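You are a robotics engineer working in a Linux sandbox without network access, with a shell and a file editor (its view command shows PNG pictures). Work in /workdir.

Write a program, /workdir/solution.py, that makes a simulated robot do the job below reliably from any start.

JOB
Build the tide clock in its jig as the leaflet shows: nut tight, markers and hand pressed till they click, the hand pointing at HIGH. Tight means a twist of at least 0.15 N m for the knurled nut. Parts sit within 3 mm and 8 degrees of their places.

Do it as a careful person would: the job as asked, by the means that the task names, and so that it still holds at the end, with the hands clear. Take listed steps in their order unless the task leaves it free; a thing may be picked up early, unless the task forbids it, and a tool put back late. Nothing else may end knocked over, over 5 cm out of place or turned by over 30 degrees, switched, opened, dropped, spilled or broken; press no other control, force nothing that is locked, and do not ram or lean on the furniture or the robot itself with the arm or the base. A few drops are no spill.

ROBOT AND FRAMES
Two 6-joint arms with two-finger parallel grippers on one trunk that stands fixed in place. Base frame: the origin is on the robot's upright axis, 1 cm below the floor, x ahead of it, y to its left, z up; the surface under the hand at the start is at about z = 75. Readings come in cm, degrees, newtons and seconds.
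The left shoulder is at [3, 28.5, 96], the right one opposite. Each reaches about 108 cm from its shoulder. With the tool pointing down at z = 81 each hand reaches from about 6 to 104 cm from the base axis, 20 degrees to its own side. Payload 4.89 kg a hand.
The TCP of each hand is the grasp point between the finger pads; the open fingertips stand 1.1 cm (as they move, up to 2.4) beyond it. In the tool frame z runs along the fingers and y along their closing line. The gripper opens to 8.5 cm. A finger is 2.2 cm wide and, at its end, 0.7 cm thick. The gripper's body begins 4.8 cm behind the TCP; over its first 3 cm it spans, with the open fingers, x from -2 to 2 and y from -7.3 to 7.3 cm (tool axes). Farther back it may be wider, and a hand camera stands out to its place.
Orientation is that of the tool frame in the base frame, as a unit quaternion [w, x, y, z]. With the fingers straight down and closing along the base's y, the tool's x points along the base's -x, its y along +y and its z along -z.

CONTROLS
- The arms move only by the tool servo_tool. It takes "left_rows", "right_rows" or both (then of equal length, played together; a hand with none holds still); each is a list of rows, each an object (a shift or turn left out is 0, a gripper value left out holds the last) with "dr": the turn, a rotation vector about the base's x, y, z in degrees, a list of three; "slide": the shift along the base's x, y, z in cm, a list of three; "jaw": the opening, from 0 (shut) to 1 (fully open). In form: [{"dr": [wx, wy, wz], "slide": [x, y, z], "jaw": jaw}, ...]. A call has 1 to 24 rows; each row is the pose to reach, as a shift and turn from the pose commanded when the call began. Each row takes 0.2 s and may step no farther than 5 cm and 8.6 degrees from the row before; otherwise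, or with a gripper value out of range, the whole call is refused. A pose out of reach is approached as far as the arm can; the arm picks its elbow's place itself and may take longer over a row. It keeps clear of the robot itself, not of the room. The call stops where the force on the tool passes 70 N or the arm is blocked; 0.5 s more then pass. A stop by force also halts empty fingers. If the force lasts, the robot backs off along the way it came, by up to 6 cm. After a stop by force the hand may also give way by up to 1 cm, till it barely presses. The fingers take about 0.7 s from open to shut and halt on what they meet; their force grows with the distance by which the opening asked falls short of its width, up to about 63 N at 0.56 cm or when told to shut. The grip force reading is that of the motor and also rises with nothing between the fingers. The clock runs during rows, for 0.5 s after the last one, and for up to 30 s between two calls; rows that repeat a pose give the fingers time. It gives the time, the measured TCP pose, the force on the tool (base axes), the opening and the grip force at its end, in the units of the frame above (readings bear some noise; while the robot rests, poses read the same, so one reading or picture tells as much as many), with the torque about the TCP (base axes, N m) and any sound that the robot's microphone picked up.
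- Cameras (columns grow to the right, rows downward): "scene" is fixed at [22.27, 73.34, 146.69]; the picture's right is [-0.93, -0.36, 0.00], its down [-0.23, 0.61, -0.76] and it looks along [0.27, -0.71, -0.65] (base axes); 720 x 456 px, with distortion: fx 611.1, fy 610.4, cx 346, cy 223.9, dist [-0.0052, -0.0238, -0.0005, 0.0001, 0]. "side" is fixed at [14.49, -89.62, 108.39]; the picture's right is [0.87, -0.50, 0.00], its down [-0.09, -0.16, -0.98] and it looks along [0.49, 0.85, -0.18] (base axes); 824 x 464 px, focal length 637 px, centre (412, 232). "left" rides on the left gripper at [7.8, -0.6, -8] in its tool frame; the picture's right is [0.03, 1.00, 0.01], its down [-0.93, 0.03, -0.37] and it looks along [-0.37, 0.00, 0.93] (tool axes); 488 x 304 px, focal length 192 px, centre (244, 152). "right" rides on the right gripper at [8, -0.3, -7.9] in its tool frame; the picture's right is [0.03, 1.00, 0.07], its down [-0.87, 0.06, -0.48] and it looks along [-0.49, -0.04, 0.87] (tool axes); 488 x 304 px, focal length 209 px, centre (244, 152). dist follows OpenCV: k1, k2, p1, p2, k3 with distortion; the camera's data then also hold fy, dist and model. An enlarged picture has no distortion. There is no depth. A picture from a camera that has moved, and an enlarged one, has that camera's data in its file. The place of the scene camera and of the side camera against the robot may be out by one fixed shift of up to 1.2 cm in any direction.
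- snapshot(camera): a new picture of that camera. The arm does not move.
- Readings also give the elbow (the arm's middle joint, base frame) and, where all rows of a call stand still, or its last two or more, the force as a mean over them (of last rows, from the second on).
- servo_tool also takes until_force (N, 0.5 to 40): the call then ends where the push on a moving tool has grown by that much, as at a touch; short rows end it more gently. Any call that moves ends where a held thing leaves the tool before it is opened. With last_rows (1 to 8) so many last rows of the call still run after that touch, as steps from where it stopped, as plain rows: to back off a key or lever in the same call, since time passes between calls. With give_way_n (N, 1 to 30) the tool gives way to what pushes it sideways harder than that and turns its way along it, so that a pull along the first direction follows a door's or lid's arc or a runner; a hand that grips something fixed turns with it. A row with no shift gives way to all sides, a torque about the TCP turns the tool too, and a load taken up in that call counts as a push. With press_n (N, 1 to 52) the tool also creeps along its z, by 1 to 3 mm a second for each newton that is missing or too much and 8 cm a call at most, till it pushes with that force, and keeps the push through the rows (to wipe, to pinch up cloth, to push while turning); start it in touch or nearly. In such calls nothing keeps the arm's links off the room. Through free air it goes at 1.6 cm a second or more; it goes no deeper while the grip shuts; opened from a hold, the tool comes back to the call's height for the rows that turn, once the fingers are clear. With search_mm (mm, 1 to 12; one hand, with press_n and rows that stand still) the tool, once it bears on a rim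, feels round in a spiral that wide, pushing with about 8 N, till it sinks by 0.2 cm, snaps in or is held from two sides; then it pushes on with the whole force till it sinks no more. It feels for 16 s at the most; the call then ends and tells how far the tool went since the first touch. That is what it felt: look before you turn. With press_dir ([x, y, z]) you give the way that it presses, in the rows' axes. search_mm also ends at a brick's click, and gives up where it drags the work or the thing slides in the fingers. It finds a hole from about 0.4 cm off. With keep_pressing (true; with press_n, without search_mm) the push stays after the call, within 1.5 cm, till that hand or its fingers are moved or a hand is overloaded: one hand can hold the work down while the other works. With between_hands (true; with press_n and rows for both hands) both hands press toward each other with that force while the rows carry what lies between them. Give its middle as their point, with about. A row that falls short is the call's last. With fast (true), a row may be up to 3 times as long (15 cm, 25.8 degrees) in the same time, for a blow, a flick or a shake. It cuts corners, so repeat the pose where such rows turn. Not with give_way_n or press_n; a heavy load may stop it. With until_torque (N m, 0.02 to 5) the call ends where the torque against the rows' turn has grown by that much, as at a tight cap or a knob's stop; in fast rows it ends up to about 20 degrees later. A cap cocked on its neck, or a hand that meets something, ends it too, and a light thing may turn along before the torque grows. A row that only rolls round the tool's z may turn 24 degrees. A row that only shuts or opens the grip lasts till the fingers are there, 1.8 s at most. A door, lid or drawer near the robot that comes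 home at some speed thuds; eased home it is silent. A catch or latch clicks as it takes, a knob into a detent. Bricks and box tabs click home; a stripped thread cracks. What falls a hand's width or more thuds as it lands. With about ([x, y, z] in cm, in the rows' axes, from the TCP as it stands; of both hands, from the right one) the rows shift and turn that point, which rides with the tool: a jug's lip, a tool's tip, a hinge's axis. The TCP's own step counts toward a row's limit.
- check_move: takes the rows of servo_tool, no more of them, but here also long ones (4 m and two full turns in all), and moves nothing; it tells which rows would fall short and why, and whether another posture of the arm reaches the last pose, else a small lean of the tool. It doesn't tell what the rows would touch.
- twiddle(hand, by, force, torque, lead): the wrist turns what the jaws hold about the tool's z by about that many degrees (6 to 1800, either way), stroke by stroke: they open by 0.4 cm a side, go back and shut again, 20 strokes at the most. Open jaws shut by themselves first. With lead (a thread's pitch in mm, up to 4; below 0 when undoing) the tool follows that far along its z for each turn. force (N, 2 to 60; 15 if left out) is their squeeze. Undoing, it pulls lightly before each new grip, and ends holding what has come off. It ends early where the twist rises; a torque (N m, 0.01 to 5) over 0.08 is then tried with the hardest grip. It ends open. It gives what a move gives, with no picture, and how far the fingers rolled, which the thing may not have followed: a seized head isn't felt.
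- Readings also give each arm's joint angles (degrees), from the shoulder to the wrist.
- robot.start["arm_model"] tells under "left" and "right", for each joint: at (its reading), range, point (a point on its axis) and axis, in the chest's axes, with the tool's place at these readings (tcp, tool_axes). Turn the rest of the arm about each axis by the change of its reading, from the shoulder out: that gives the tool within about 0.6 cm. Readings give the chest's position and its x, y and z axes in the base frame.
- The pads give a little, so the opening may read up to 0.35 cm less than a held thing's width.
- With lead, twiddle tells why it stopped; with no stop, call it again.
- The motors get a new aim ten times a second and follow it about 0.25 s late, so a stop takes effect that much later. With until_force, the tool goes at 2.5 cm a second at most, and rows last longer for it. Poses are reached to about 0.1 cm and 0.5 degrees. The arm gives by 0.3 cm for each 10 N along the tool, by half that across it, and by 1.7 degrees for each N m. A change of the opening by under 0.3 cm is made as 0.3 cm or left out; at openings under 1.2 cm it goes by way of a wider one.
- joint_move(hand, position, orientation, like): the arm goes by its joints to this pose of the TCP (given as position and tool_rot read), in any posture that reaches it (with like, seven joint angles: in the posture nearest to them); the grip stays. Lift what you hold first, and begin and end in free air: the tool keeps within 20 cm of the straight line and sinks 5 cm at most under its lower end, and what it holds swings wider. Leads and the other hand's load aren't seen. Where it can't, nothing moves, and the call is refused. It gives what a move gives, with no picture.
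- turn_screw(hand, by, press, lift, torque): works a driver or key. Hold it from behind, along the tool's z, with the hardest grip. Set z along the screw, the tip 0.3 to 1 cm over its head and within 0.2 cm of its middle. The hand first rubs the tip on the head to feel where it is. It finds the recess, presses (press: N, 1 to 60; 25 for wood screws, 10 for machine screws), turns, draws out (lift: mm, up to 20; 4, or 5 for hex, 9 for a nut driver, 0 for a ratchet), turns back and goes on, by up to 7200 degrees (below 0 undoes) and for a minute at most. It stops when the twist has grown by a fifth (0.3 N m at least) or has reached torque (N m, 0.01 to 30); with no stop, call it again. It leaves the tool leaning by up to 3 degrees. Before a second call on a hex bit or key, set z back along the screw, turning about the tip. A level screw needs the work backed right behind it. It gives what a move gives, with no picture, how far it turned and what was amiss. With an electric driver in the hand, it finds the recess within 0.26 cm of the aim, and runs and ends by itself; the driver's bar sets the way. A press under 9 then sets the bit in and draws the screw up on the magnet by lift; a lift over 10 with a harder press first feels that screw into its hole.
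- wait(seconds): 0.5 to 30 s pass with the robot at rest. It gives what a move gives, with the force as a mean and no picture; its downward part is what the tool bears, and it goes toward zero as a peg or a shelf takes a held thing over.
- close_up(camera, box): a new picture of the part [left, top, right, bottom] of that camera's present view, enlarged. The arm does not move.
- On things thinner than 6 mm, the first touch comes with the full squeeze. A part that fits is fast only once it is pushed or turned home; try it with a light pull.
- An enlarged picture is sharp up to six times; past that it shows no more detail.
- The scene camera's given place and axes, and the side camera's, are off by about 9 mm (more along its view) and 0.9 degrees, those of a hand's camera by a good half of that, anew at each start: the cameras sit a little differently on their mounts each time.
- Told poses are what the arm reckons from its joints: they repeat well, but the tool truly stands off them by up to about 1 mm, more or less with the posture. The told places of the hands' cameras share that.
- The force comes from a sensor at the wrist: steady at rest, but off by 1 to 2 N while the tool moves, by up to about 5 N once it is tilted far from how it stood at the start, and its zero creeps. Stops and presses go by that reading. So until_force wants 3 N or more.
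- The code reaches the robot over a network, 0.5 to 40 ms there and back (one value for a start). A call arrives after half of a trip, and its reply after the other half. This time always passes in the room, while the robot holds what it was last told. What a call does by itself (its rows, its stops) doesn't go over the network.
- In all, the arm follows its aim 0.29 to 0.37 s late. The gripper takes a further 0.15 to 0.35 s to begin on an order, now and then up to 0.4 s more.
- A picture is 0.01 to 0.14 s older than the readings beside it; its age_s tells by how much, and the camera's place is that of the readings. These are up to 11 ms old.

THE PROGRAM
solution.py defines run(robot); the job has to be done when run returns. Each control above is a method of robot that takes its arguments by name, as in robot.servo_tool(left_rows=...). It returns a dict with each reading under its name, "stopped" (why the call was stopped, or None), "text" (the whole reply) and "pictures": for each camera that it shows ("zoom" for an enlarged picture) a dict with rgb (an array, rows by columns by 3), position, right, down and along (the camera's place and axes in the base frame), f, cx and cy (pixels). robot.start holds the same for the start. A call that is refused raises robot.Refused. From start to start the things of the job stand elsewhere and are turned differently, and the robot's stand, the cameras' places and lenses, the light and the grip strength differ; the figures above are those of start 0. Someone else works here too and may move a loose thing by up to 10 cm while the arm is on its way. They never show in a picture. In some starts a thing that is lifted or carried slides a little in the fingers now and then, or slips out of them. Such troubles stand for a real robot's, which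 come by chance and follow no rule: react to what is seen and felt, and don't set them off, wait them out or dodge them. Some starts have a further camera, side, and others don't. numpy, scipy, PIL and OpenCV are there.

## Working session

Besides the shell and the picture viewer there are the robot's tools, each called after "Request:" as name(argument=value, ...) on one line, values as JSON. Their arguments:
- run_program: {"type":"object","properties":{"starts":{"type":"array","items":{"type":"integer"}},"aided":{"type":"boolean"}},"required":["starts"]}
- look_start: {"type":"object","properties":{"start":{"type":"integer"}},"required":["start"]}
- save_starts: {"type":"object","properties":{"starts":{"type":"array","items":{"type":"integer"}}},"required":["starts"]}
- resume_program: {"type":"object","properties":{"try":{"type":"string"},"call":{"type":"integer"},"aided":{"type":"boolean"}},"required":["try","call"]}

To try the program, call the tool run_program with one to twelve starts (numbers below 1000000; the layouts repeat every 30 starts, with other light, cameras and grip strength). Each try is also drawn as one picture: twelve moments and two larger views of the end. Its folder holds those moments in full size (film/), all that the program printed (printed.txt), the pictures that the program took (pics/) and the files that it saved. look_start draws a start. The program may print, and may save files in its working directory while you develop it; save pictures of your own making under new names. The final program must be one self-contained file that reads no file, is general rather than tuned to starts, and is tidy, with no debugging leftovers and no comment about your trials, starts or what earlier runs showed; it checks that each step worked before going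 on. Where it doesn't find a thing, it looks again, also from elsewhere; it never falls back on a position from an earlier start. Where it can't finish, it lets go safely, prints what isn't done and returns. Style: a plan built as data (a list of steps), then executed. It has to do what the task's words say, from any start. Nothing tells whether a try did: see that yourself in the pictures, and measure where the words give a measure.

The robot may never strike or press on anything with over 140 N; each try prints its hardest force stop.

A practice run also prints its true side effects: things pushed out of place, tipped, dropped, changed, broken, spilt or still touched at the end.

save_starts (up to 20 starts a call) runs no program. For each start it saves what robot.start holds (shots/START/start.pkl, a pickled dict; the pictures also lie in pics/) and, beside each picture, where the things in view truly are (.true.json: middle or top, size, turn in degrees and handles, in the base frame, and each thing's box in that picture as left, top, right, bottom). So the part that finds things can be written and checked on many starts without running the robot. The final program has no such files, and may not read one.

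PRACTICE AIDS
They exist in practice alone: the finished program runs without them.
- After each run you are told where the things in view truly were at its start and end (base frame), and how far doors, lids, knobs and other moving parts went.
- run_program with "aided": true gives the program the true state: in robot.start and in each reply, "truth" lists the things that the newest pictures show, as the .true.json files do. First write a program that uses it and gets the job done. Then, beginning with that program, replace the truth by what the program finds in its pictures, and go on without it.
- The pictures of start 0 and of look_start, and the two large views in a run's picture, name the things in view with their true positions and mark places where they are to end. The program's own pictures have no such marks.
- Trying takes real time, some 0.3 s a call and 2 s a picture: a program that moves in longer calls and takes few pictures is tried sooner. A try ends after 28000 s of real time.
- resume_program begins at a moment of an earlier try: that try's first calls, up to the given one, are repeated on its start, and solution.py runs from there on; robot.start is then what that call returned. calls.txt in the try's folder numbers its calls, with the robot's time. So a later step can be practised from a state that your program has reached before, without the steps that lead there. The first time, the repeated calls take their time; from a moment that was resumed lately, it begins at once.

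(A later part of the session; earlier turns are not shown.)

```bash
cd /workdir; ls; ls runs | tail -30; wc -l src/* solution.py; cat dev/build.sh; cat dev/res.sh
```

```text
__pycache__
dev
pics
runs
shots
solution.py
src
src_bak029
src_bak039
start0
v
036_start75
036_start76
036_start77
036_start78
036_start79
036_start80
036_start81
036_start82
037_start78
038_start78
039_start78
039_start83
039_start84
039_start85
039_start88
039_start89
039_start90
039_start91
039_start92
039_start93
040_start31
040_start33
040_start34
040_start35
040_start36
040_start37
040_start38
040_start39
040_start40
040_start41
    22 src/00_head.py
   116 src/10_geom.py
    72 src/15_shapes.py
   261 src/20_view.py
   213 src/30_find.py
   264 src/35_parts.py
   211 src/40_arm.py
   184 src/45_bench.py
   322 src/50_survey.py
   341 src/60_handle.py
   168 src/65_dial.py
   271 src/70_job.py
    22 src/80_run.py
  2435 solution.py
  4902 total
#!/bin/bash
# build.sh [dev files...]: all of src, then the dev files
cd /workdir; cat src/*.py > solution.py
for f in "$@"; do cat dev/$f.py >> solution.py; done
python -m py_compile solution.py && wc -l solution.py
#!/bin/bash
# res.sh RUNDIR K [STOP] [extra dev files]: build a program that resumes at step K
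cd /workdir; f=$(ls runs/$1/ck_*_$2.pkl | tail -1); dev/build.sh trace full "${@:4}" >/dev/null
echo "_BLOB='$(base64 -w0 $f)'" >> solution.py; echo "_STOP=${3:-99}" >> solution.py; echo $f
```

```bash
cd /workdir; diff -r src_bak039 src | head -700
```

```text
diff -r src_bak039/15_shapes.py src/15_shapes.py
29,30c29,30
< CASE = box((-CASE_HALF, CASE_HALF), (-CASE_HALF, CASE_HALF), (0, CASE_HEIGHT))
< HANGER = box((CASE_HALF, 5.2), (-0.9, 0.9), (0.2, 0.35))
---
> CASE = box((-2.77, 2.77), (-2.77, 2.77), (0, 1.55))                 # less its rounded edges
> HANGER = box((CASE_HALF, 5.2), (-0.9, 0.9), (0.2, 0.42))
69a70
> CASE_TINT = (0.04, 0.03)
diff -r src_bak039/35_parts.py src/35_parts.py
72c72,76
<     return silhouette(view, pose, [CASE, HANGER, THREAD])[:2] + silhouette(view, pose, [THREAD, SPINDLE])
---
>     ahead, _, above = pose.local(view.camera.p)
>     upturned_side = [CASE[np.argsort(CASE @ pose.R[2])[4:]]] * int(pose.tilt > 60)
>     return (silhouette(view, pose, [CASE, HANGER, THREAD])[:1] + silhouette(view, pose, upturned_side, 3.0)
>             + silhouette(view, pose, [HANGER, THREAD] + [CASE] * int(ahead < CASE_HALF), 3.0)[:1]
>             + silhouette(view, pose, [THREAD, SPINDLE] + [CASE] * int(above < CASE_HEIGHT))[:2])
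83a88,122
> 
> 
> def black_patch(view, near):
>     """The outline, in pixels, of the largest patch that is as black as an upper face of the movement's case."""
>     black = (norm(tint(view.smooth) - view.white - CASE_TINT, axis=-1) < 0.125) & (view.smooth.mean(-1) < 90)
>     black = disc_mean(black * np.float32(view.hidden == 0), round(0.4 * view.pixels_per_cm(near))) > 0.45
>     patches = cv2.findContours(black.astype(np.uint8), cv2.RETR_EXTERNAL, cv2.CHAIN_APPROX_NONE)[0]
>     return max(patches, key=cv2.contourArea)[:, 0] if patches else view.project(near[None])
> 
> 
> def case_postures(views, near, scale):
>     """The poses in which the movement may be lying, however it has fallen."""
>     patches = [black_patch(view, near) for view in views]
>     top = meeting_point(views, [view.on_plane(patch.mean(0), near) for view, patch in zip(views, patches)])
>     rims = [view.on_plane(patch, top) @ [1, 1j, 0] for view, patch in zip(views, patches)]
>     yaw = np.angle(sum(((rim - np.roll(rim, 20)) ** 4).sum() for rim in rims), True) / 4
>     for side, tilt, spin in itertools.product(range(0, 360, 90), (8, 25, 50, 90, 131), range(0, 360, 90)):
>         R = turn(Z * (yaw + side)) @ turn(Y * tilt) @ turn(Z * spin)
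>         upper = MIDDLES["movement"] + R[2] / (2 * np.abs(R[2]) / np.ptp(CASE, axis=0)).sum()
>         if R[2, 0] > -0.9:
>             yield Pose(top - scale * R @ upper, R, scale)
> 
> 
> def make_out_movement(views, guess):
>     """The movement's pose near a level guess, and the share of its outline that is seen."""
>     level = locate(views, quarter_turns(guess), movement_outline, 1.2, "hues")
>     if level[1] > 0.8:
>         return level
>     coarse, spread = [view.reduced(2) for view in views], (0.5, 0.5, 0.5, 10, 10, 10, 0)
>     fits = [fit_part(coarse, "movement", pose, spread, (10, 7, 5, 3, 2))
>             for pose in (level[0], *case_postures(views, guess.world(CASE_HEIGHT * Z), guess.s))]
>     pose, _ = max(fits, key=lambda found: found[1] * evidence(coarse, found[0], movement_outline, "hues"))
>     leaning = fit_part(views, "movement", pose, spread, (8, 5, 3, 2))
>     note("   level, leaning", level, leaning)
>     return leaning if leaning[1] > level[1] + 0.05 else level
diff -r src_bak039/45_bench.py src/45_bench.py
3c3,4
< DETOURS = ((0, None), (0, 0), (0, 3), (0, 7), (8, 7), (0, 14), (16, 12), (8, 22), (24, 18))  # cm inward, cm upward
---
> # How far a way may swerve inward and upward, in cm.
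> DETOURS = ((0, None), (0, 0), (0, 1.8), (0, 3.5), (0, 7), (8, 7), (0, 14), (16, 12), (8, 22), (24, 18))
diff -r src_bak039/50_survey.py src/50_survey.py
84,85c84,85
< def close_views(*arguments):
<     """The same, or None where the arm cannot get there."""
---
> def close_views(bench, point, *framing):
>     """The same by the handier arm, or None where it cannot get there."""
87c87
<         return from_two_sides(*arguments)
---
>         return from_two_sides(bench, arm_for(bench, point), point, *framing)
165a166,172
> def arm_for(bench, point):
>     """The arm at work, or else the other one where a point lies beyond the jig on its side."""
>     if bench.arm.sign * (point - bench.jig.p)[1] < -JIG_HALF:
>         use(bench, bench.left if bench.arm is bench.right else bench.right)
>     return bench.arm
> 
> 
174c181
< def patches(bench, arm, near):
---
> def patches(bench, near):
180c187
<                 yield bench.look(arm, point, 36, 32, bench.jig.R @ slant, bench.jig.yaw), point
---
>                 yield bench.look(arm_for(bench, point), point, 36, 32, bench.jig.R @ slant, bench.jig.yaw), point
185,197c192,217
< def find_movement(bench, arm):
<     bench.parts = [part for part in bench.parts if part.kind != "movement"]
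<     for view, _ in patches(bench, arm, bench.jig.world([-15, 15, 0])):
<         for slab in spot_slabs(view, bench.table + 1.2, [CASE_HALF * bench.scale + 0.1] * 2, False):
<             foot = slab.p + Z * (JIG_THICK * bench.scale * (np.abs(bench.jig.local(slab.p)).max() < JIG_HALF) - 1.2)
<             views = bench.spans(foot) and close_views(bench, arm, foot + 1.5 * Z, 22, 13)
<             if not views:
<                 continue
<             pose, share = locate(views, quarter_turns(Pose(foot, slab.R, bench.scale)), movement_outline, 1.2, "hues")
<             note("movement", pose, share)
<             if share > 0.6:
<                 bench.parts.append(Part("movement", pose))
<                 return bench.parts[-1]
---
> def examine_slab(bench, slab):
>     """The movement, if a black slab turns out to be it in close views."""
>     top = slab.p + Z * (0.3 + JIG_THICK * (np.abs(bench.jig.local(slab.p)).max() < JIG_HALF))
>     for _ in range(2):
>         views = bench.spans(top) and close_views(bench, top, 22, 13)
>         if not views:
>             break
>         pose, share = make_out_movement(views, Pose(top - 1.5 * Z, slab.R, bench.scale))
>         note("movement", pose, share)
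>         if share < 0.42 or norm(pose.world(1.5 * Z) - top) < 2.2:
>             return Part("movement", pose) if share > 0.57 else None
>         top = pose.world(1.5 * Z)
>     return None
> 
> 
> def find_movement(bench):
>     """Looks over the bench for the movement, lying flat or else standing on an edge."""
>     half = CASE_HALF * bench.scale + 0.1
>     near, bench.last_seen = bench.jig.world([-15, 15, 0]) if bench.last_seen is None else bench.last_seen, None
>     for view, _ in patches(bench, near):
>         for height, halves in ((1.2, (half, half)), (5.5, (half, 1.0))):
>             for slab in spot_slabs(view, bench.table + height, halves, False):
>                 part = examine_slab(bench, slab)
>                 if part:
>                     bench.parts = [part]
>                     return part
253c273
< def seek(bench, arm, name):
---
> def seek(bench, name):
259c279
<     for count, patch in enumerate(itertools.chain([None], patches(bench, arm, near))):
---
>     for count, patch in enumerate(itertools.chain([None], patches(bench, near))):
267c287
<             part = spot.seat or examine(bench, arm, spot)
---
>             part = spot.seat or examine(bench, spot)
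283c303
< def examine(bench, arm, spot):
---
> def examine(bench, spot):
286c306
<     views = close_views(bench, arm, spot.p, 19, size, (0.35, -0.55, 0.25)[spot.vain_looks % 3])
---
>     views = close_views(bench, spot.p, 19, size, (0.35, -0.55, 0.25)[spot.vain_looks % 3])
294c314
<     views = list(itertools.islice(patches(bench, bench.right, bench.ground.world(-50 * Y)), 3))
---
>     views = list(itertools.islice(patches(bench, bench.ground.world(-50 * Y)), 3))
diff -r src_bak039/60_handle.py src/60_handle.py
6a7
>     "slant",    # how far from upright the tool may be that sets it in
9,13c10,14
< HANDLING = {"movement": Handling(1.2, 0.42, 2 * CASE_HALF, POCKET_HEIGHT, 0.3),
<             "washer": Handling(0.09, 0.3, 2 * WASHER_RADIUS, 2.07, 0.65),
<             "nut": Handling(0.42, 0.25, 2 * NUT_RADIUS, 1.17, 0.3),
<             "marker": Handling(0.5, 0.3, 2 * HEAD_RADIUS, STEM_LENGTH, 0.68),
<             "hand": Handling(0.75, 0.42, 2 * HUB_RADIUS, 0.5, 0.16)}
---
> HANDLING = {"movement": Handling(1.2, 0.42, 2 * CASE_HALF, 32, POCKET_HEIGHT, 0.3),
>             "washer": Handling(0.09, 0.3, 2 * WASHER_RADIUS, 64, 2.07, 0.65),
>             "nut": Handling(0.42, 0.25, 2 * NUT_RADIUS, 4, 1.17, 0.3),
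>             "marker": Handling(0.5, 0.3, 2 * HEAD_RADIUS, 64, STEM_LENGTH, 0.68),
>             "hand": Handling(0.75, 0.42, 2 * HUB_RADIUS, 64, 0.5, 0.16)}
15a17
> FAILED_GRASP = 30.0
18c20,25
< Grasp = collections.namedtuple("Grasp", "cost arm pose opening square onward", defaults=[None])
---
> Grasp = collections.namedtuple("Grasp", "cost risk arm pose opening square onward", defaults=[None])
> 
> 
> def case_side(pose, way):
>     """The direction straight across the movement's case that is nearest to this one."""
>     return max((side.R[:, 0] for side in quarter_turns(pose)), key=lambda across: across @ way)
34c41
<             ahead, lead = unit(pose.axis * [1, 1, 0]), 0.62 if part.kind == "hand" else 0.82
---
>             ahead, lead = unit(pose.axis * [1, 1, 0]), 0.62 if part.kind in ("hand", "movement") else 0.82
35a43,44
>         if part.kind == "movement":
>             pose = Pose(point, swing(pose.R[:, 1], case_side(part.pose, pose.R[:, 1]))).carrying(pose.shifted(-point))
56,58c65,67
<     """Whether the fingers would catch nothing but the part, nor land on the pointer or tail of the clock's hand."""
<     blades = part.kind == "hand" and Obstacles([(part.pose, POINTER), (part.pose, TAIL)])
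<     if blades and any(blades.room(arm, pose.shifted(height * Z), width) < 0 for height in (0.0, 0.6, 1.2)):
---
>     """Whether the fingers would catch nothing but the part, nor land on what sticks out of it."""
>     limbs = part.kind in ("hand", "movement") and Obstacles([(part.pose, body) for body in BODIES[part.kind][1:]])
>     if limbs and any(limbs.room(arm, pose.shifted(height * Z), width) < 0 for height in (0.0, 0.6, 1.2)):
72,75c81,85
<                 cost += (25 * max(0.0, 0.3 - litter.room(arm, pose, opening)) - 10 * play + abs(arm.roll(pose)) / 60
<                          + (part.pose.tilt < 30) * angle_between(pose.axis, -Z) + 60 * (arm is not bench.arm)
<                          + sum(30 for bad in bench.bad_grasps if same_grasp(bad, pose)))
<                 found.append(Grasp(cost, arm, pose, opening, pinches is square_pinches))
---
>                 risk = (25 * max(0.0, 0.3 - litter.room(arm, pose, opening))
>                         + sum(FAILED_GRASP for bad in bench.bad_grasps if same_grasp(bad, pose)))
>                 cost += (risk - 10 * play + abs(arm.roll(pose)) / 60 + 60 * (arm is not bench.arm)
>                          + (part.pose.tilt < 30) * angle_between(pose.axis, -part.pose.axis))
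>                 found.append(Grasp(cost, risk, arm, pose, opening, pinches is square_pinches))
99c109
<     if lift < handling.enough and angle_between(grip.axis, -Z) < (4 if part.kind == "nut" else 64):
---
>     if lift < handling.enough and angle_between(grip.axis, -Z) < handling.slant:
109c119
<                for grasp in grasps(bench, part))
---
>                for grasp in grasps(bench, part) if grasp.risk <= FAILED_GRASP)
134c144
<     note("take", part.name, part.pose, arm.side, pose, grasp.cost, grasp.opening, grasp.square)
---
>     note("take", part.name, part.pose, arm.side, pose, grasp.cost, grasp.opening, grasp.square, grasp.risk)
151,152c161
<         across = max(grip.R.T[:2], key=lambda side: abs(side[1])) if part.kind == "movement" else None
<         R = swing(grip.axis, grip.axis * [1, 0, 1]) if across is None else swing(across, across * Y)
---
>         R = swing(case_side(grip, Y), Y) if part.kind == "movement" else swing(grip.axis, grip.axis * [1, 0, 1])
245,246c254,256
<     """Clear places on the bench, the roomiest and handiest first."""
<     places = bench.ground.world(box(range(-18, 14, 2), range(-44, 32, 2), (0,)))
---
>     """Clear places on as much of the bench as has been looked over, the roomiest and handiest first."""
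>     places = bench.ground.world(box(range(-18, 14, 2), range(-44, 32, 2), (0,)) if bench.rack
>                                 else box(range(-20, 14, 2), range(6, 32, 2), (0,)))
298,299c308,311
<         part = find_movement(bench, bench.arm) if name == "movement" else seek(bench, bench.arm, name)
<         direct = approach(bench, part, direct_grasps(bench, part, bench.seat(place)))
---
>         part = find_movement(bench) if name == "movement" else seek(bench, name)
>         arm_for(bench, part.middle)
>         tumbled = part.kind == "movement" and part.pose.tilt > 30
>         direct = not tumbled and approach(bench, part, direct_grasps(bench, part, bench.seat(place)))
```

```bash
cd /workdir; cat src/00_head.py src/10_geom.py src/15_shapes.py src/40_arm.py
```

```text
"""Builds the tide clock in its jig, as the leaflet on the bench shows."""

import collections
import functools
import itertools

import cv2
import numpy as np
from numpy.linalg import norm
from scipy import ndimage
from scipy.optimize import least_squares
from scipy.spatial.transform import Rotation


class Setback(Exception):
    """A step did not work out; it may be tried again."""


class NoWay(Setback):
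    """An arm cannot get where it is wanted; it has not moved."""


# ---------------------------------------------------------------- geometry

X, Y, Z = np.eye(3)
DOWN = np.diag([-1.0, 1.0, -1.0])


def unit(v):
    v = np.asarray(v, float)
    return v / np.maximum(np.linalg.norm(v, axis=-1, keepdims=True), 1e-12)


def turn(vector):
    """The rotation matrix of a rotation vector in degrees."""
    return cv2.Rodrigues(np.radians(np.asarray(vector, float)))[0]


def turn_between(a, b):
    """The rotation vector, in degrees, that takes orientation a to b."""
    return Rotation.from_matrix(b @ a.T).as_rotvec(degrees=True)


def swing(a, b):
    """The least rotation that takes direction a to direction b."""
    axis = np.cross(a, b)
    if norm(axis) < 1e-9:
        axis = np.cross(a, [0.6, 0.8, 0.01])
    return turn(unit(axis) * angle_between(a, b))


def angle_between(a, b):
    return np.degrees(np.arctan2(norm(np.cross(a, b)), np.dot(a, b)))


def heading(v):
    return np.degrees(np.arctan2(v[1], v[0]))


def wrap(angle):
    return (angle + 180.0) % 360.0 - 180.0


def tool(yaw=0.0, pitch=0.0):
    """Fingers down; a positive pitch raises the camera's side of the hand."""
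    return turn(Z * yaw) @ turn(Y * pitch) @ DOWN


def ring(radius, z=0.0, n=36, centre=(0.0, 0.0)):
    a = np.arange(n) * 2 * np.pi / n
    return np.c_[centre[0] + radius * np.cos(a), centre[1] + radius * np.sin(a), np.full(n, z)]


def lathe(*profile):
    return np.vstack([ring(r, z, 48) for r, z in profile])


def box(xs, ys, zs):
    return np.array(list(itertools.product(xs, ys, zs)), float)


class Pose:
    """Place, orientation and size factor of a thing."""

    def __init__(self, p, R=None, s=1.0):
        self.p = np.array(p, float)
        self.R = np.eye(3) if R is None else np.array(R, float)
        self.s = float(s)

    def world(self, local):
        return self.p + self.s * np.asarray(local, float) @ self.R.T

    def local(self, world):
        return (np.asarray(world, float) - self.p) @ self.R / self.s

    def nudged(self, d):
        """Shifted by d[:3], turned by d[3:6] and grown by the share d[6]."""
        return Pose(self.p + d[:3], turn(d[3:6]) @ self.R, self.s * (1 + d[6]))

    def shifted(self, d):
        return Pose(self.p + d, self.R, self.s)

    def spun(self, angle):
        return Pose(self.p, self.R @ turn(Z * angle), self.s)

    def turned_about(self, local, R):
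        """The pose with this orientation in which one of the thing's points stays put."""
        return Pose(self.world(local) - self.s * R @ local, R, self.s)

    def towards(self, other, share):
        return Pose(self.p + share * (other.p - self.p), turn(share * turn_between(self.R, other.R)) @ self.R, self.s)

    def carrying(self, held):
        """The pose of a thing that has the pose `held` in this frame."""
        return Pose(self.p + self.R @ held.p, self.R @ held.R, held.s)

    def holding(self, thing):
        """The pose of a thing in this frame."""
        return Pose(self.R.T @ (thing.p - self.p), self.R.T @ thing.R, thing.s)

    def holder(self, held):
        """The frame in which this pose reads as `held`."""
        R = self.R @ held.R.T
        return Pose(self.p - R @ held.p, R)

    @property
    def axis(self):
        return self.R[:, 2]

    @property
    def yaw(self):
        return heading(self.R[:, 0])

    @property
    def tilt(self):
        return angle_between(self.axis, Z)


# ---------------------------------------------------------------- the kit's shapes
# In cm at size factor 1. The x axis points to HIGH, the z axis up.

DIAL_HALF, DIAL_THICK, DIAL_RING, HOLE = 9.0, 1.2, 6.9, 0.445      # from the middle of its face
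HOURS = ring(DIAL_RING, 0.0, 12) * [1, -1, 1]                       # clockwise from HIGH
DIAL_HOLES = np.vstack([HOURS, np.zeros(3)])
DIAL_BODY = box((-DIAL_HALF, DIAL_HALF), (-DIAL_HALF, DIAL_HALF), (-DIAL_THICK, 0))
PEDESTAL = lathe((7.5, -6), (7.5, -DIAL_THICK))

JIG_HALF, JIG_THICK = 10.84, 1.15                                   # from the middle of its board's top
POCKET_INNER, POCKET_OUTER, POCKET_HEIGHT, POCKET_GAP = 2.9, 3.79, 0.57, 1.1
JIG_BOARD = box((-JIG_HALF, JIG_HALF), (-JIG_HALF, JIG_HALF), (-JIG_THICK, 0))
JIG_SCREWS = box((-9.81, 9.81), (-9.81, 9.81), (0,))
JIG_POSTS = box((-7.2, 7.2), (-7.2, 7.2), (0,))
JIG_PINS = np.vstack([box((-9.5, 9.5), (-6.83, 6.83), (0,)), box((-6.83, 6.83), (-9.5, 9.5), (0,))])
JIG_FITTINGS = ([box((-POCKET_OUTER, POCKET_OUTER), (-POCKET_OUTER, POCKET_OUTER), (0, POCKET_HEIGHT))]
                + [lathe((0.85, 0), (0.85, 1.6)) + post for post in JIG_POSTS]
                + [lathe((0.42, 0), (0.42, 2.9)) + pin for pin in JIG_PINS])

RACK_DEEP, RACK_WIDE, RACK_THICK = 6.8, 8.8, 1.6                    # from the middle of its block's top
TRAY_END, TRAY_TOP = -12.5, -1.2
RACK_HOLES = box((-4.6, 0, 4.6), (-6.6, -2.2, 2.2, 6.6), (0,))
WASHER_POST = np.array([-10.0, 6.2, -0.2])
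RACK_BLOCK = box((-RACK_DEEP, RACK_DEEP), (-RACK_WIDE, RACK_WIDE), (-RACK_THICK, 0))
TRAY = box((TRAY_END, 0), (-RACK_WIDE, RACK_WIDE), (-RACK_THICK, TRAY_TOP))
PEG = [lathe((0.6, -1), (0.6, 0)) + WASHER_POST, lathe((0.3, 0), (0.3, 0.5)) + WASHER_POST]

CASE_HALF, CASE_HEIGHT, THREAD_TOP, SPINDLE_TOP = 2.8, 1.6, 3.9, 4.87  # from the middle of its foot
CASE = box((-2.77, 2.77), (-2.77, 2.77), (0, 1.55))                 # less its rounded edges
HANGER = box((CASE_HALF, 5.2), (-0.9, 0.9), (0.2, 0.42))
THREAD = lathe((0.4, CASE_HEIGHT), (0.4, THREAD_TOP - 0.17), (0.28, THREAD_TOP))
SPINDLE = lathe((0.2, THREAD_TOP), (0.2, SPINDLE_TOP - 0.06), (0.14, SPINDLE_TOP))

WASHER_RADIUS, WASHER_THICK = 1.01, 0.18
WASHER = lathe((WASHER_RADIUS, 0), (WASHER_RADIUS, WASHER_THICK))
NUT_RADIUS, NUT_THICK = 1.1, 0.8
NUT = lathe((NUT_RADIUS - 0.05, 0), (NUT_RADIUS, 0.07), (NUT_RADIUS, NUT_THICK - 0.07), (NUT_RADIUS - 0.05, NUT_THICK))

HEAD_RADIUS, HEAD_HEIGHT, STEM_RADIUS, STEM_LENGTH = 0.85, 1.4, 0.4, 0.95  # from under its head
HEAD = lathe((HEAD_RADIUS, 0), (HEAD_RADIUS, 0.87), (0.7, 1.24), (0.31, HEAD_HEIGHT))
STEM = lathe((STEM_RADIUS, 0), (STEM_RADIUS, 0.09 - STEM_LENGTH), (0.31, -STEM_LENGTH))

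HUB_RADIUS, HUB_HEIGHT = 0.7, 1.37                                  # from the middle of its hub's foot
HUB = lathe((HUB_RADIUS, 0), (HUB_RADIUS, 1.05), (0.41, 1.3), (0.05, HUB_HEIGHT))
POINTER = np.vstack([box((0.5,), (-0.35, 0.35), (0, 0.13)), box((5.2,), (-0.115, 0.115), (0, 0.13))])
TAIL = np.vstack([box((-0.5,), (-0.3, 0.3), (0, 0.13)), box((-2.0,), (-0.5, 0.5), (0, 0.13))])

BODIES = {"movement": [CASE, HANGER, THREAD, SPINDLE], "dial": [DIAL_BODY], "washer": [WASHER],
          "nut": [NUT], "marker": [HEAD, STEM], "hand": [HUB, POINTER, TAIL]}
MIDDLES = {"movement": Z * 0.8, "washer": Z * 0.1, "nut": Z * 0.45, "marker": Z * 0.6, "hand": Z * 0.6}
LUMP = lathe((1.1, -1), (1.1, 1))                                   # a loose thing not yet made out

TOLD_TABLE = 75.0
TOP = box((20, 200), (-200, 200), (-50, 0))
TRUNK = box((-20, 15), (-56, 56), (80, 96))
KEEP_OUT = [box((36, 90), (-150, 150), (-5, 120)),                  # from the jig: the wall
            box((-40, 40), (-150, -56), (-5, 18))]                  # and the neighbour's work
NEIGHBOURS_EASEL = np.array([10.0, -68.0, -1.0])
SCRAP_HEIGHT = 2.4

LEAFLET_LEAN = 60.0                                                 # from the middle of its foot, x up the sheet
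EASEL = box((0, 31), (-21.2, 21.2), (-12, 0))
SHEET = np.array([[0.8, -21, 0], [30.8, -21, 0], [30.8, 21, 0], [0.8, 21, 0]])
PLAN_MIDDLE, PLAN_HALF, PLAN_RING = np.array([5.3, -12.6, 0]), 3.43, 2.2   # its view from above
ICONS = [box((18.15,), right + np.array([0, 2.75, 5.5]), (0,)) for right in (1.0, -9.1, -19.1)]  # of the marker steps

TINTS = {"blue marker": (-0.45, 0.68), "aqua marker": (-0.58, 0.05), "green marker": (-0.74, -0.54),
         "white marker": (0.0, 0.0), "brown marker": (0.52, -0.52), "washer": (0.0, 0.05), "nut": (0.3, -1.0),
         "hand": (1.25, -0.08), "stem": (0.2, -0.55)}
CASE_TINT = (0.04, 0.03)


# ---------------------------------------------------------------- arms

UPPER_ARM, FOREARM, WRIST_SIDE, WRIST_LINK, HAND_LENGTH = 42.5, 39.2, 13.4, 10.0, 24.2
FULL_OPENING = 8.5


def fingertip(opening):
    """How far the fingertips stand beyond the TCP at this opening."""
    return np.sqrt(5.7 ** 2 - (opening / 2 - 0.55) ** 2) - 3.27


def pad_rim(opening):
    """The rim of a finger pad, with its rounded corners, midway between the fingers."""
    arc, tip = np.radians(np.linspace(0, 90, 16)), fingertip(opening)
    half = np.vstack([np.c_[np.linspace(0, 0.75, 16), np.full(16, tip)],
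                      np.c_[0.75 + 0.35 * np.sin(arc), tip - 0.35 + 0.35 * np.cos(arc)],
                      np.c_[np.full(50, 1.1), np.linspace(tip - 0.35, tip - 3.0, 50)]])
    return np.insert(np.vstack([half, half * [-1, 1]]), 1, 0.0, axis=1)


def pinch(point, R, dip, width):
    """The pose at which the pads reach `dip` below a point and are centred on it at its level."""
    rim, ahead = pad_rim(width) @ R.T, np.cross(R[:, 1], Z)
    level = rim[:, 2].min() + dip
    chord = rim[rim[:, 2] <= level + 1e-3] @ ahead
    return Pose(point - level * Z - ahead * (chord.min() + chord.max()) / 2, R)


class Arm:
    def __init__(self, rig, side):
        self.rig, self.side = rig, side
        self.sign = 1.0 if side == "left" else -1.0
        self.shoulder = np.array([6.0, 42.0 * self.sign, 96.0])
        self.mount, self.white, self.calibrated = np.zeros(6), np.zeros(2), False
        self.aim = self.pose
        self.held = self.dial = None
        view = View(rig.robot.snapshot(camera=side)["pictures"][side])
        self.bracket, self.focal, self.frame = self.pose.holding(view.told), view.f, view.size

    @property
    def pose(self):
        w, x, y, z = self.rig.state[self.side + "_tool_rot"]
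        return Pose(self.rig.state[self.side + "_position"], Rotation.from_quat([x, y, z, w]).as_matrix())

    @property
    def force(self):
        return np.array(self.rig.state[self.side + "_force"], float)

    @property
    def opening(self):
        return float(self.rig.state[self.side + "_width"])

    @property
    def camera(self):
        """The hand camera in the tool's frame."""
        return self.bracket.carrying(Pose(self.mount[:3], turn(self.mount[3:])))

    def wrist(self, p, axis):
        """The wrist's middle, the normal of the arm's plane and the way the wrist link points."""
        middle = p - HAND_LENGTH * axis
        out = middle - self.shoulder
        lean = np.arcsin(min(1.0, WRIST_SIDE / max(norm(out[:2]), 1e-6)))
        pan = np.arctan2(out[1], out[0]) + self.sign * lean
        normal = np.array([-np.sin(pan), np.cos(pan), 0.0])
        return middle, normal, unit(np.cross(axis, normal))

    def roll(self, pose):
        link = self.wrist(pose.p, pose.axis)[2]
        return np.degrees(np.arctan2(link @ pose.R[:, 1], -link @ pose.R[:, 0]))

    def rolled(self, p, axis, roll):
        link = self.wrist(p, axis)[2]
        return Pose(p, np.array([-link, np.cross(link, axis), axis]).T @ turn(Z * roll))

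    def reaches(self, pose):
        middle, normal, link = self.wrist(pose.p, pose.axis)
        out = middle - WRIST_LINK * link - self.shoulder
        ahead = out @ np.cross(normal, Z)
        return (ahead > 4.0 and 14.0 < np.hypot(ahead, out[2]) < UPPER_ARM + FOREARM - 1.0
                and norm((middle - self.shoulder)[:2]) > WRIST_SIDE + 4.0
                and abs(self.roll(pose)) < 170.0 and abs(normal @ pose.axis) < 0.94)

    def spheres(self, pose, opening):
        """Middles and radii of balls that fill the hand, its camera and the wrist."""
        balls = hand_balls(round(opening, 1))
        middle, normal, link = self.wrist(pose.p, pose.axis)
        knuckle = middle - WRIST_LINK * link
        forearm = knuckle + self.sign * WRIST_SIDE * normal
        camera = pose.carrying(self.bracket).world(box((-1.2, 1.2), (-0.3, 0.3), (-1.5, -3.5)))
        wrist = [middle + pose.axis, middle - 2 * pose.axis, knuckle, knuckle - 2 * link, forearm]
        return (np.vstack([pose.world(balls[:, :3]), camera, wrist]),
                np.r_[balls[:, 3], np.full(len(camera), 2.3), np.full(len(wrist), 6.0)])

    def path(self, start, goal, stride=4.0, sweep=8.0):
        """Rows from one pose to another that keep the last joint within its range."""
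        tilt = turn_between(np.eye(3), swing(start.axis, goal.axis))
        first, last = self.roll(start), self.roll(goal)
        count = max(1, int(np.ceil(norm(goal.p - start.p) / stride)))
        while True:
            poses = [self.rolled(start.p + t * (goal.p - start.p), turn(t * tilt) @ start.axis,
                                 first + t * (last - first)) for t in np.arange(1, count + 1) / count]
            widest = max(norm(turn_between(a.R, b.R)) for a, b in zip([start] + poses, poses))
            if widest <= sweep or count > 150:
                return poses
            count = int(np.ceil(count * min(widest / sweep, 12.0)))

    def through(self, goals, stride=4.0, sweep=8.0):
        return [pose for a, b in zip((self.aim,) + goals, goals) for pose in self.path(a, b, stride, sweep)]

    def go(self, *goals, stride=4.0, sweep=8.0, opening=None, **options):
        poses = self.through(goals, stride, sweep)
        return self.rig.play({self: poses + poses[-1:]}, opening, **options)

    def shift(self, d, **options):
        return self.go(self.aim.shifted(d), **options)

    def set_jaws(self, opening):
        return self.rig.play({self: [self.aim]}, opening)

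    def picture(self, around=None, size=0.0):
        """The whole view, or a close-up that is `size` cm high at the given point."""
        robot = self.rig.robot
        if around is None:
            picture = robot.snapshot(camera=self.side)["pictures"][self.side]
        else:
            c = self.pose.carrying(self.camera).local(around)
            depth, whole = max(c[2], 3.0), self.frame
            half = whole / 2 * np.clip(self.focal * size / depth / whole[1], 1 / 6, 1)
            middle = np.clip(whole / 2 + self.focal * c[:2] / depth, half, whole - half)
            corners = [float(v) for v in np.r_[middle - half, middle + half]]
            picture = robot.close_up(camera=self.side, box=corners)["pictures"]["zoom"]
        view = View(picture, self.mount, self.white)
        hand = view.told.holder(self.bracket)
        for part in finger_boxes(self.opening):
            view.hide(hand.world(box(*part)), int(0.03 * view.f / 12) + 1)
        return view


def finger_boxes(opening):
    """The pads, their backs and the links of both fingers, as x, y and z ranges in the tool's frame."""
    tip, half = fingertip(opening), opening / 2
    parts = [((-1.1, 1.1), (half, half + 0.7), (tip - 3.8, tip)),
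             ((-0.8, 0.8), (half + 0.7, half + 1.35), (tip - 3.8, tip - 0.55)),
             ((-1.5, 1.5), (half + 0.05, half + 3.3), (tip - 5.6, tip - 3.8)),
             ((-2.0, 2.0), (0.0, min(half + 6.3, 7.4)), (-9.0, tip - 5.6))]
    return [(xs, (side * ys[0], side * ys[1]), zs) for xs, ys, zs in parts for side in (1, -1)]


@functools.lru_cache(maxsize=None)
def hand_balls(opening):
    """Rows of x, y, z and radius that fill the gripper, in the tool's frame."""
    balls = [[0.0, 0.0, z, 4.4] for z in np.arange(-9.0, -22.0, -3.0)]
    for ranges in finger_boxes(opening):
        radius = np.ptp(ranges, axis=1).min() / 2
        steps = [np.linspace(min(r) + radius, max(r) - radius, int(np.ptp(r) / radius - 0.5)) for r in ranges]
        balls += [[*point, radius] for point in itertools.product(*steps)]
    return np.array(balls)


class Rig:
    """The robot with its newest readings."""

    def __init__(self, robot):
        self.robot, self.state, self.clicks = robot, robot.start, 0
        self.left, self.right = Arm(self, "left"), Arm(self, "right")
        self.arms = (self.left, self.right)
        self.mishaps = (Setback, robot.Refused, ValueError, IndexError, cv2.error)

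    def call(self, control, **arguments):
        self.state = getattr(self.robot, control)(**arguments)
        self.clicks += any(sound in str(self.state.get("heard")) for sound in ("snap", "click"))
        return self.state

    def can_follow(self, paths):
        """Whether the arms can run through their poses, keeping clear of the robot itself."""
        orders = {arm.side + "_rows": rows(arm.aim, thinned(poses, 24)) for arm, poses in paths.items()}
        return "every row is in reach" in self.robot.check_move(**orders)["text"]

    def play(self, paths, opening=None, **options):
        """Runs the arms through their poses; returns whether they got to the end without a stop."""
        count = max(len(poses) for poses in paths.values())
        for begin in range(0, count, 22):
            orders = {}
            for arm, poses in paths.items():
                part = [poses[min(k, len(poses) - 1)] for k in range(begin, min(begin + 22, count))]
                orders[arm.side + "_rows"] = rows(arm.aim, part, opening)
                arm.aim = part[-1]
            reply = self.call("servo_tool", **orders, **options)
            if reply["stopped"] or "out of reach" in reply["text"]:
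                for arm in paths:
                    arm.aim = arm.pose
                return False
        return True


def thinned(poses, count):
    return [poses[(k * len(poses) - 1) // count] for k in range(1, count + 1)]


def rows(start, poses, opening=None):
    """Poses as shifts and turns from a start; the turns run on past half a circle."""
    found, last = [], np.zeros(3)
    for pose in poses:
        angle = turn_between(start.R, pose.R)
        last = min(angle, angle - 360 * unit(angle), key=lambda way: norm(way - last))
        found.append({"slide": (pose.p - start.p).tolist(), "dr": last.tolist()})
        if opening is not None:
            found[-1]["jaw"] = float(np.clip(opening / FULL_OPENING, 0, 1))
    return found
```

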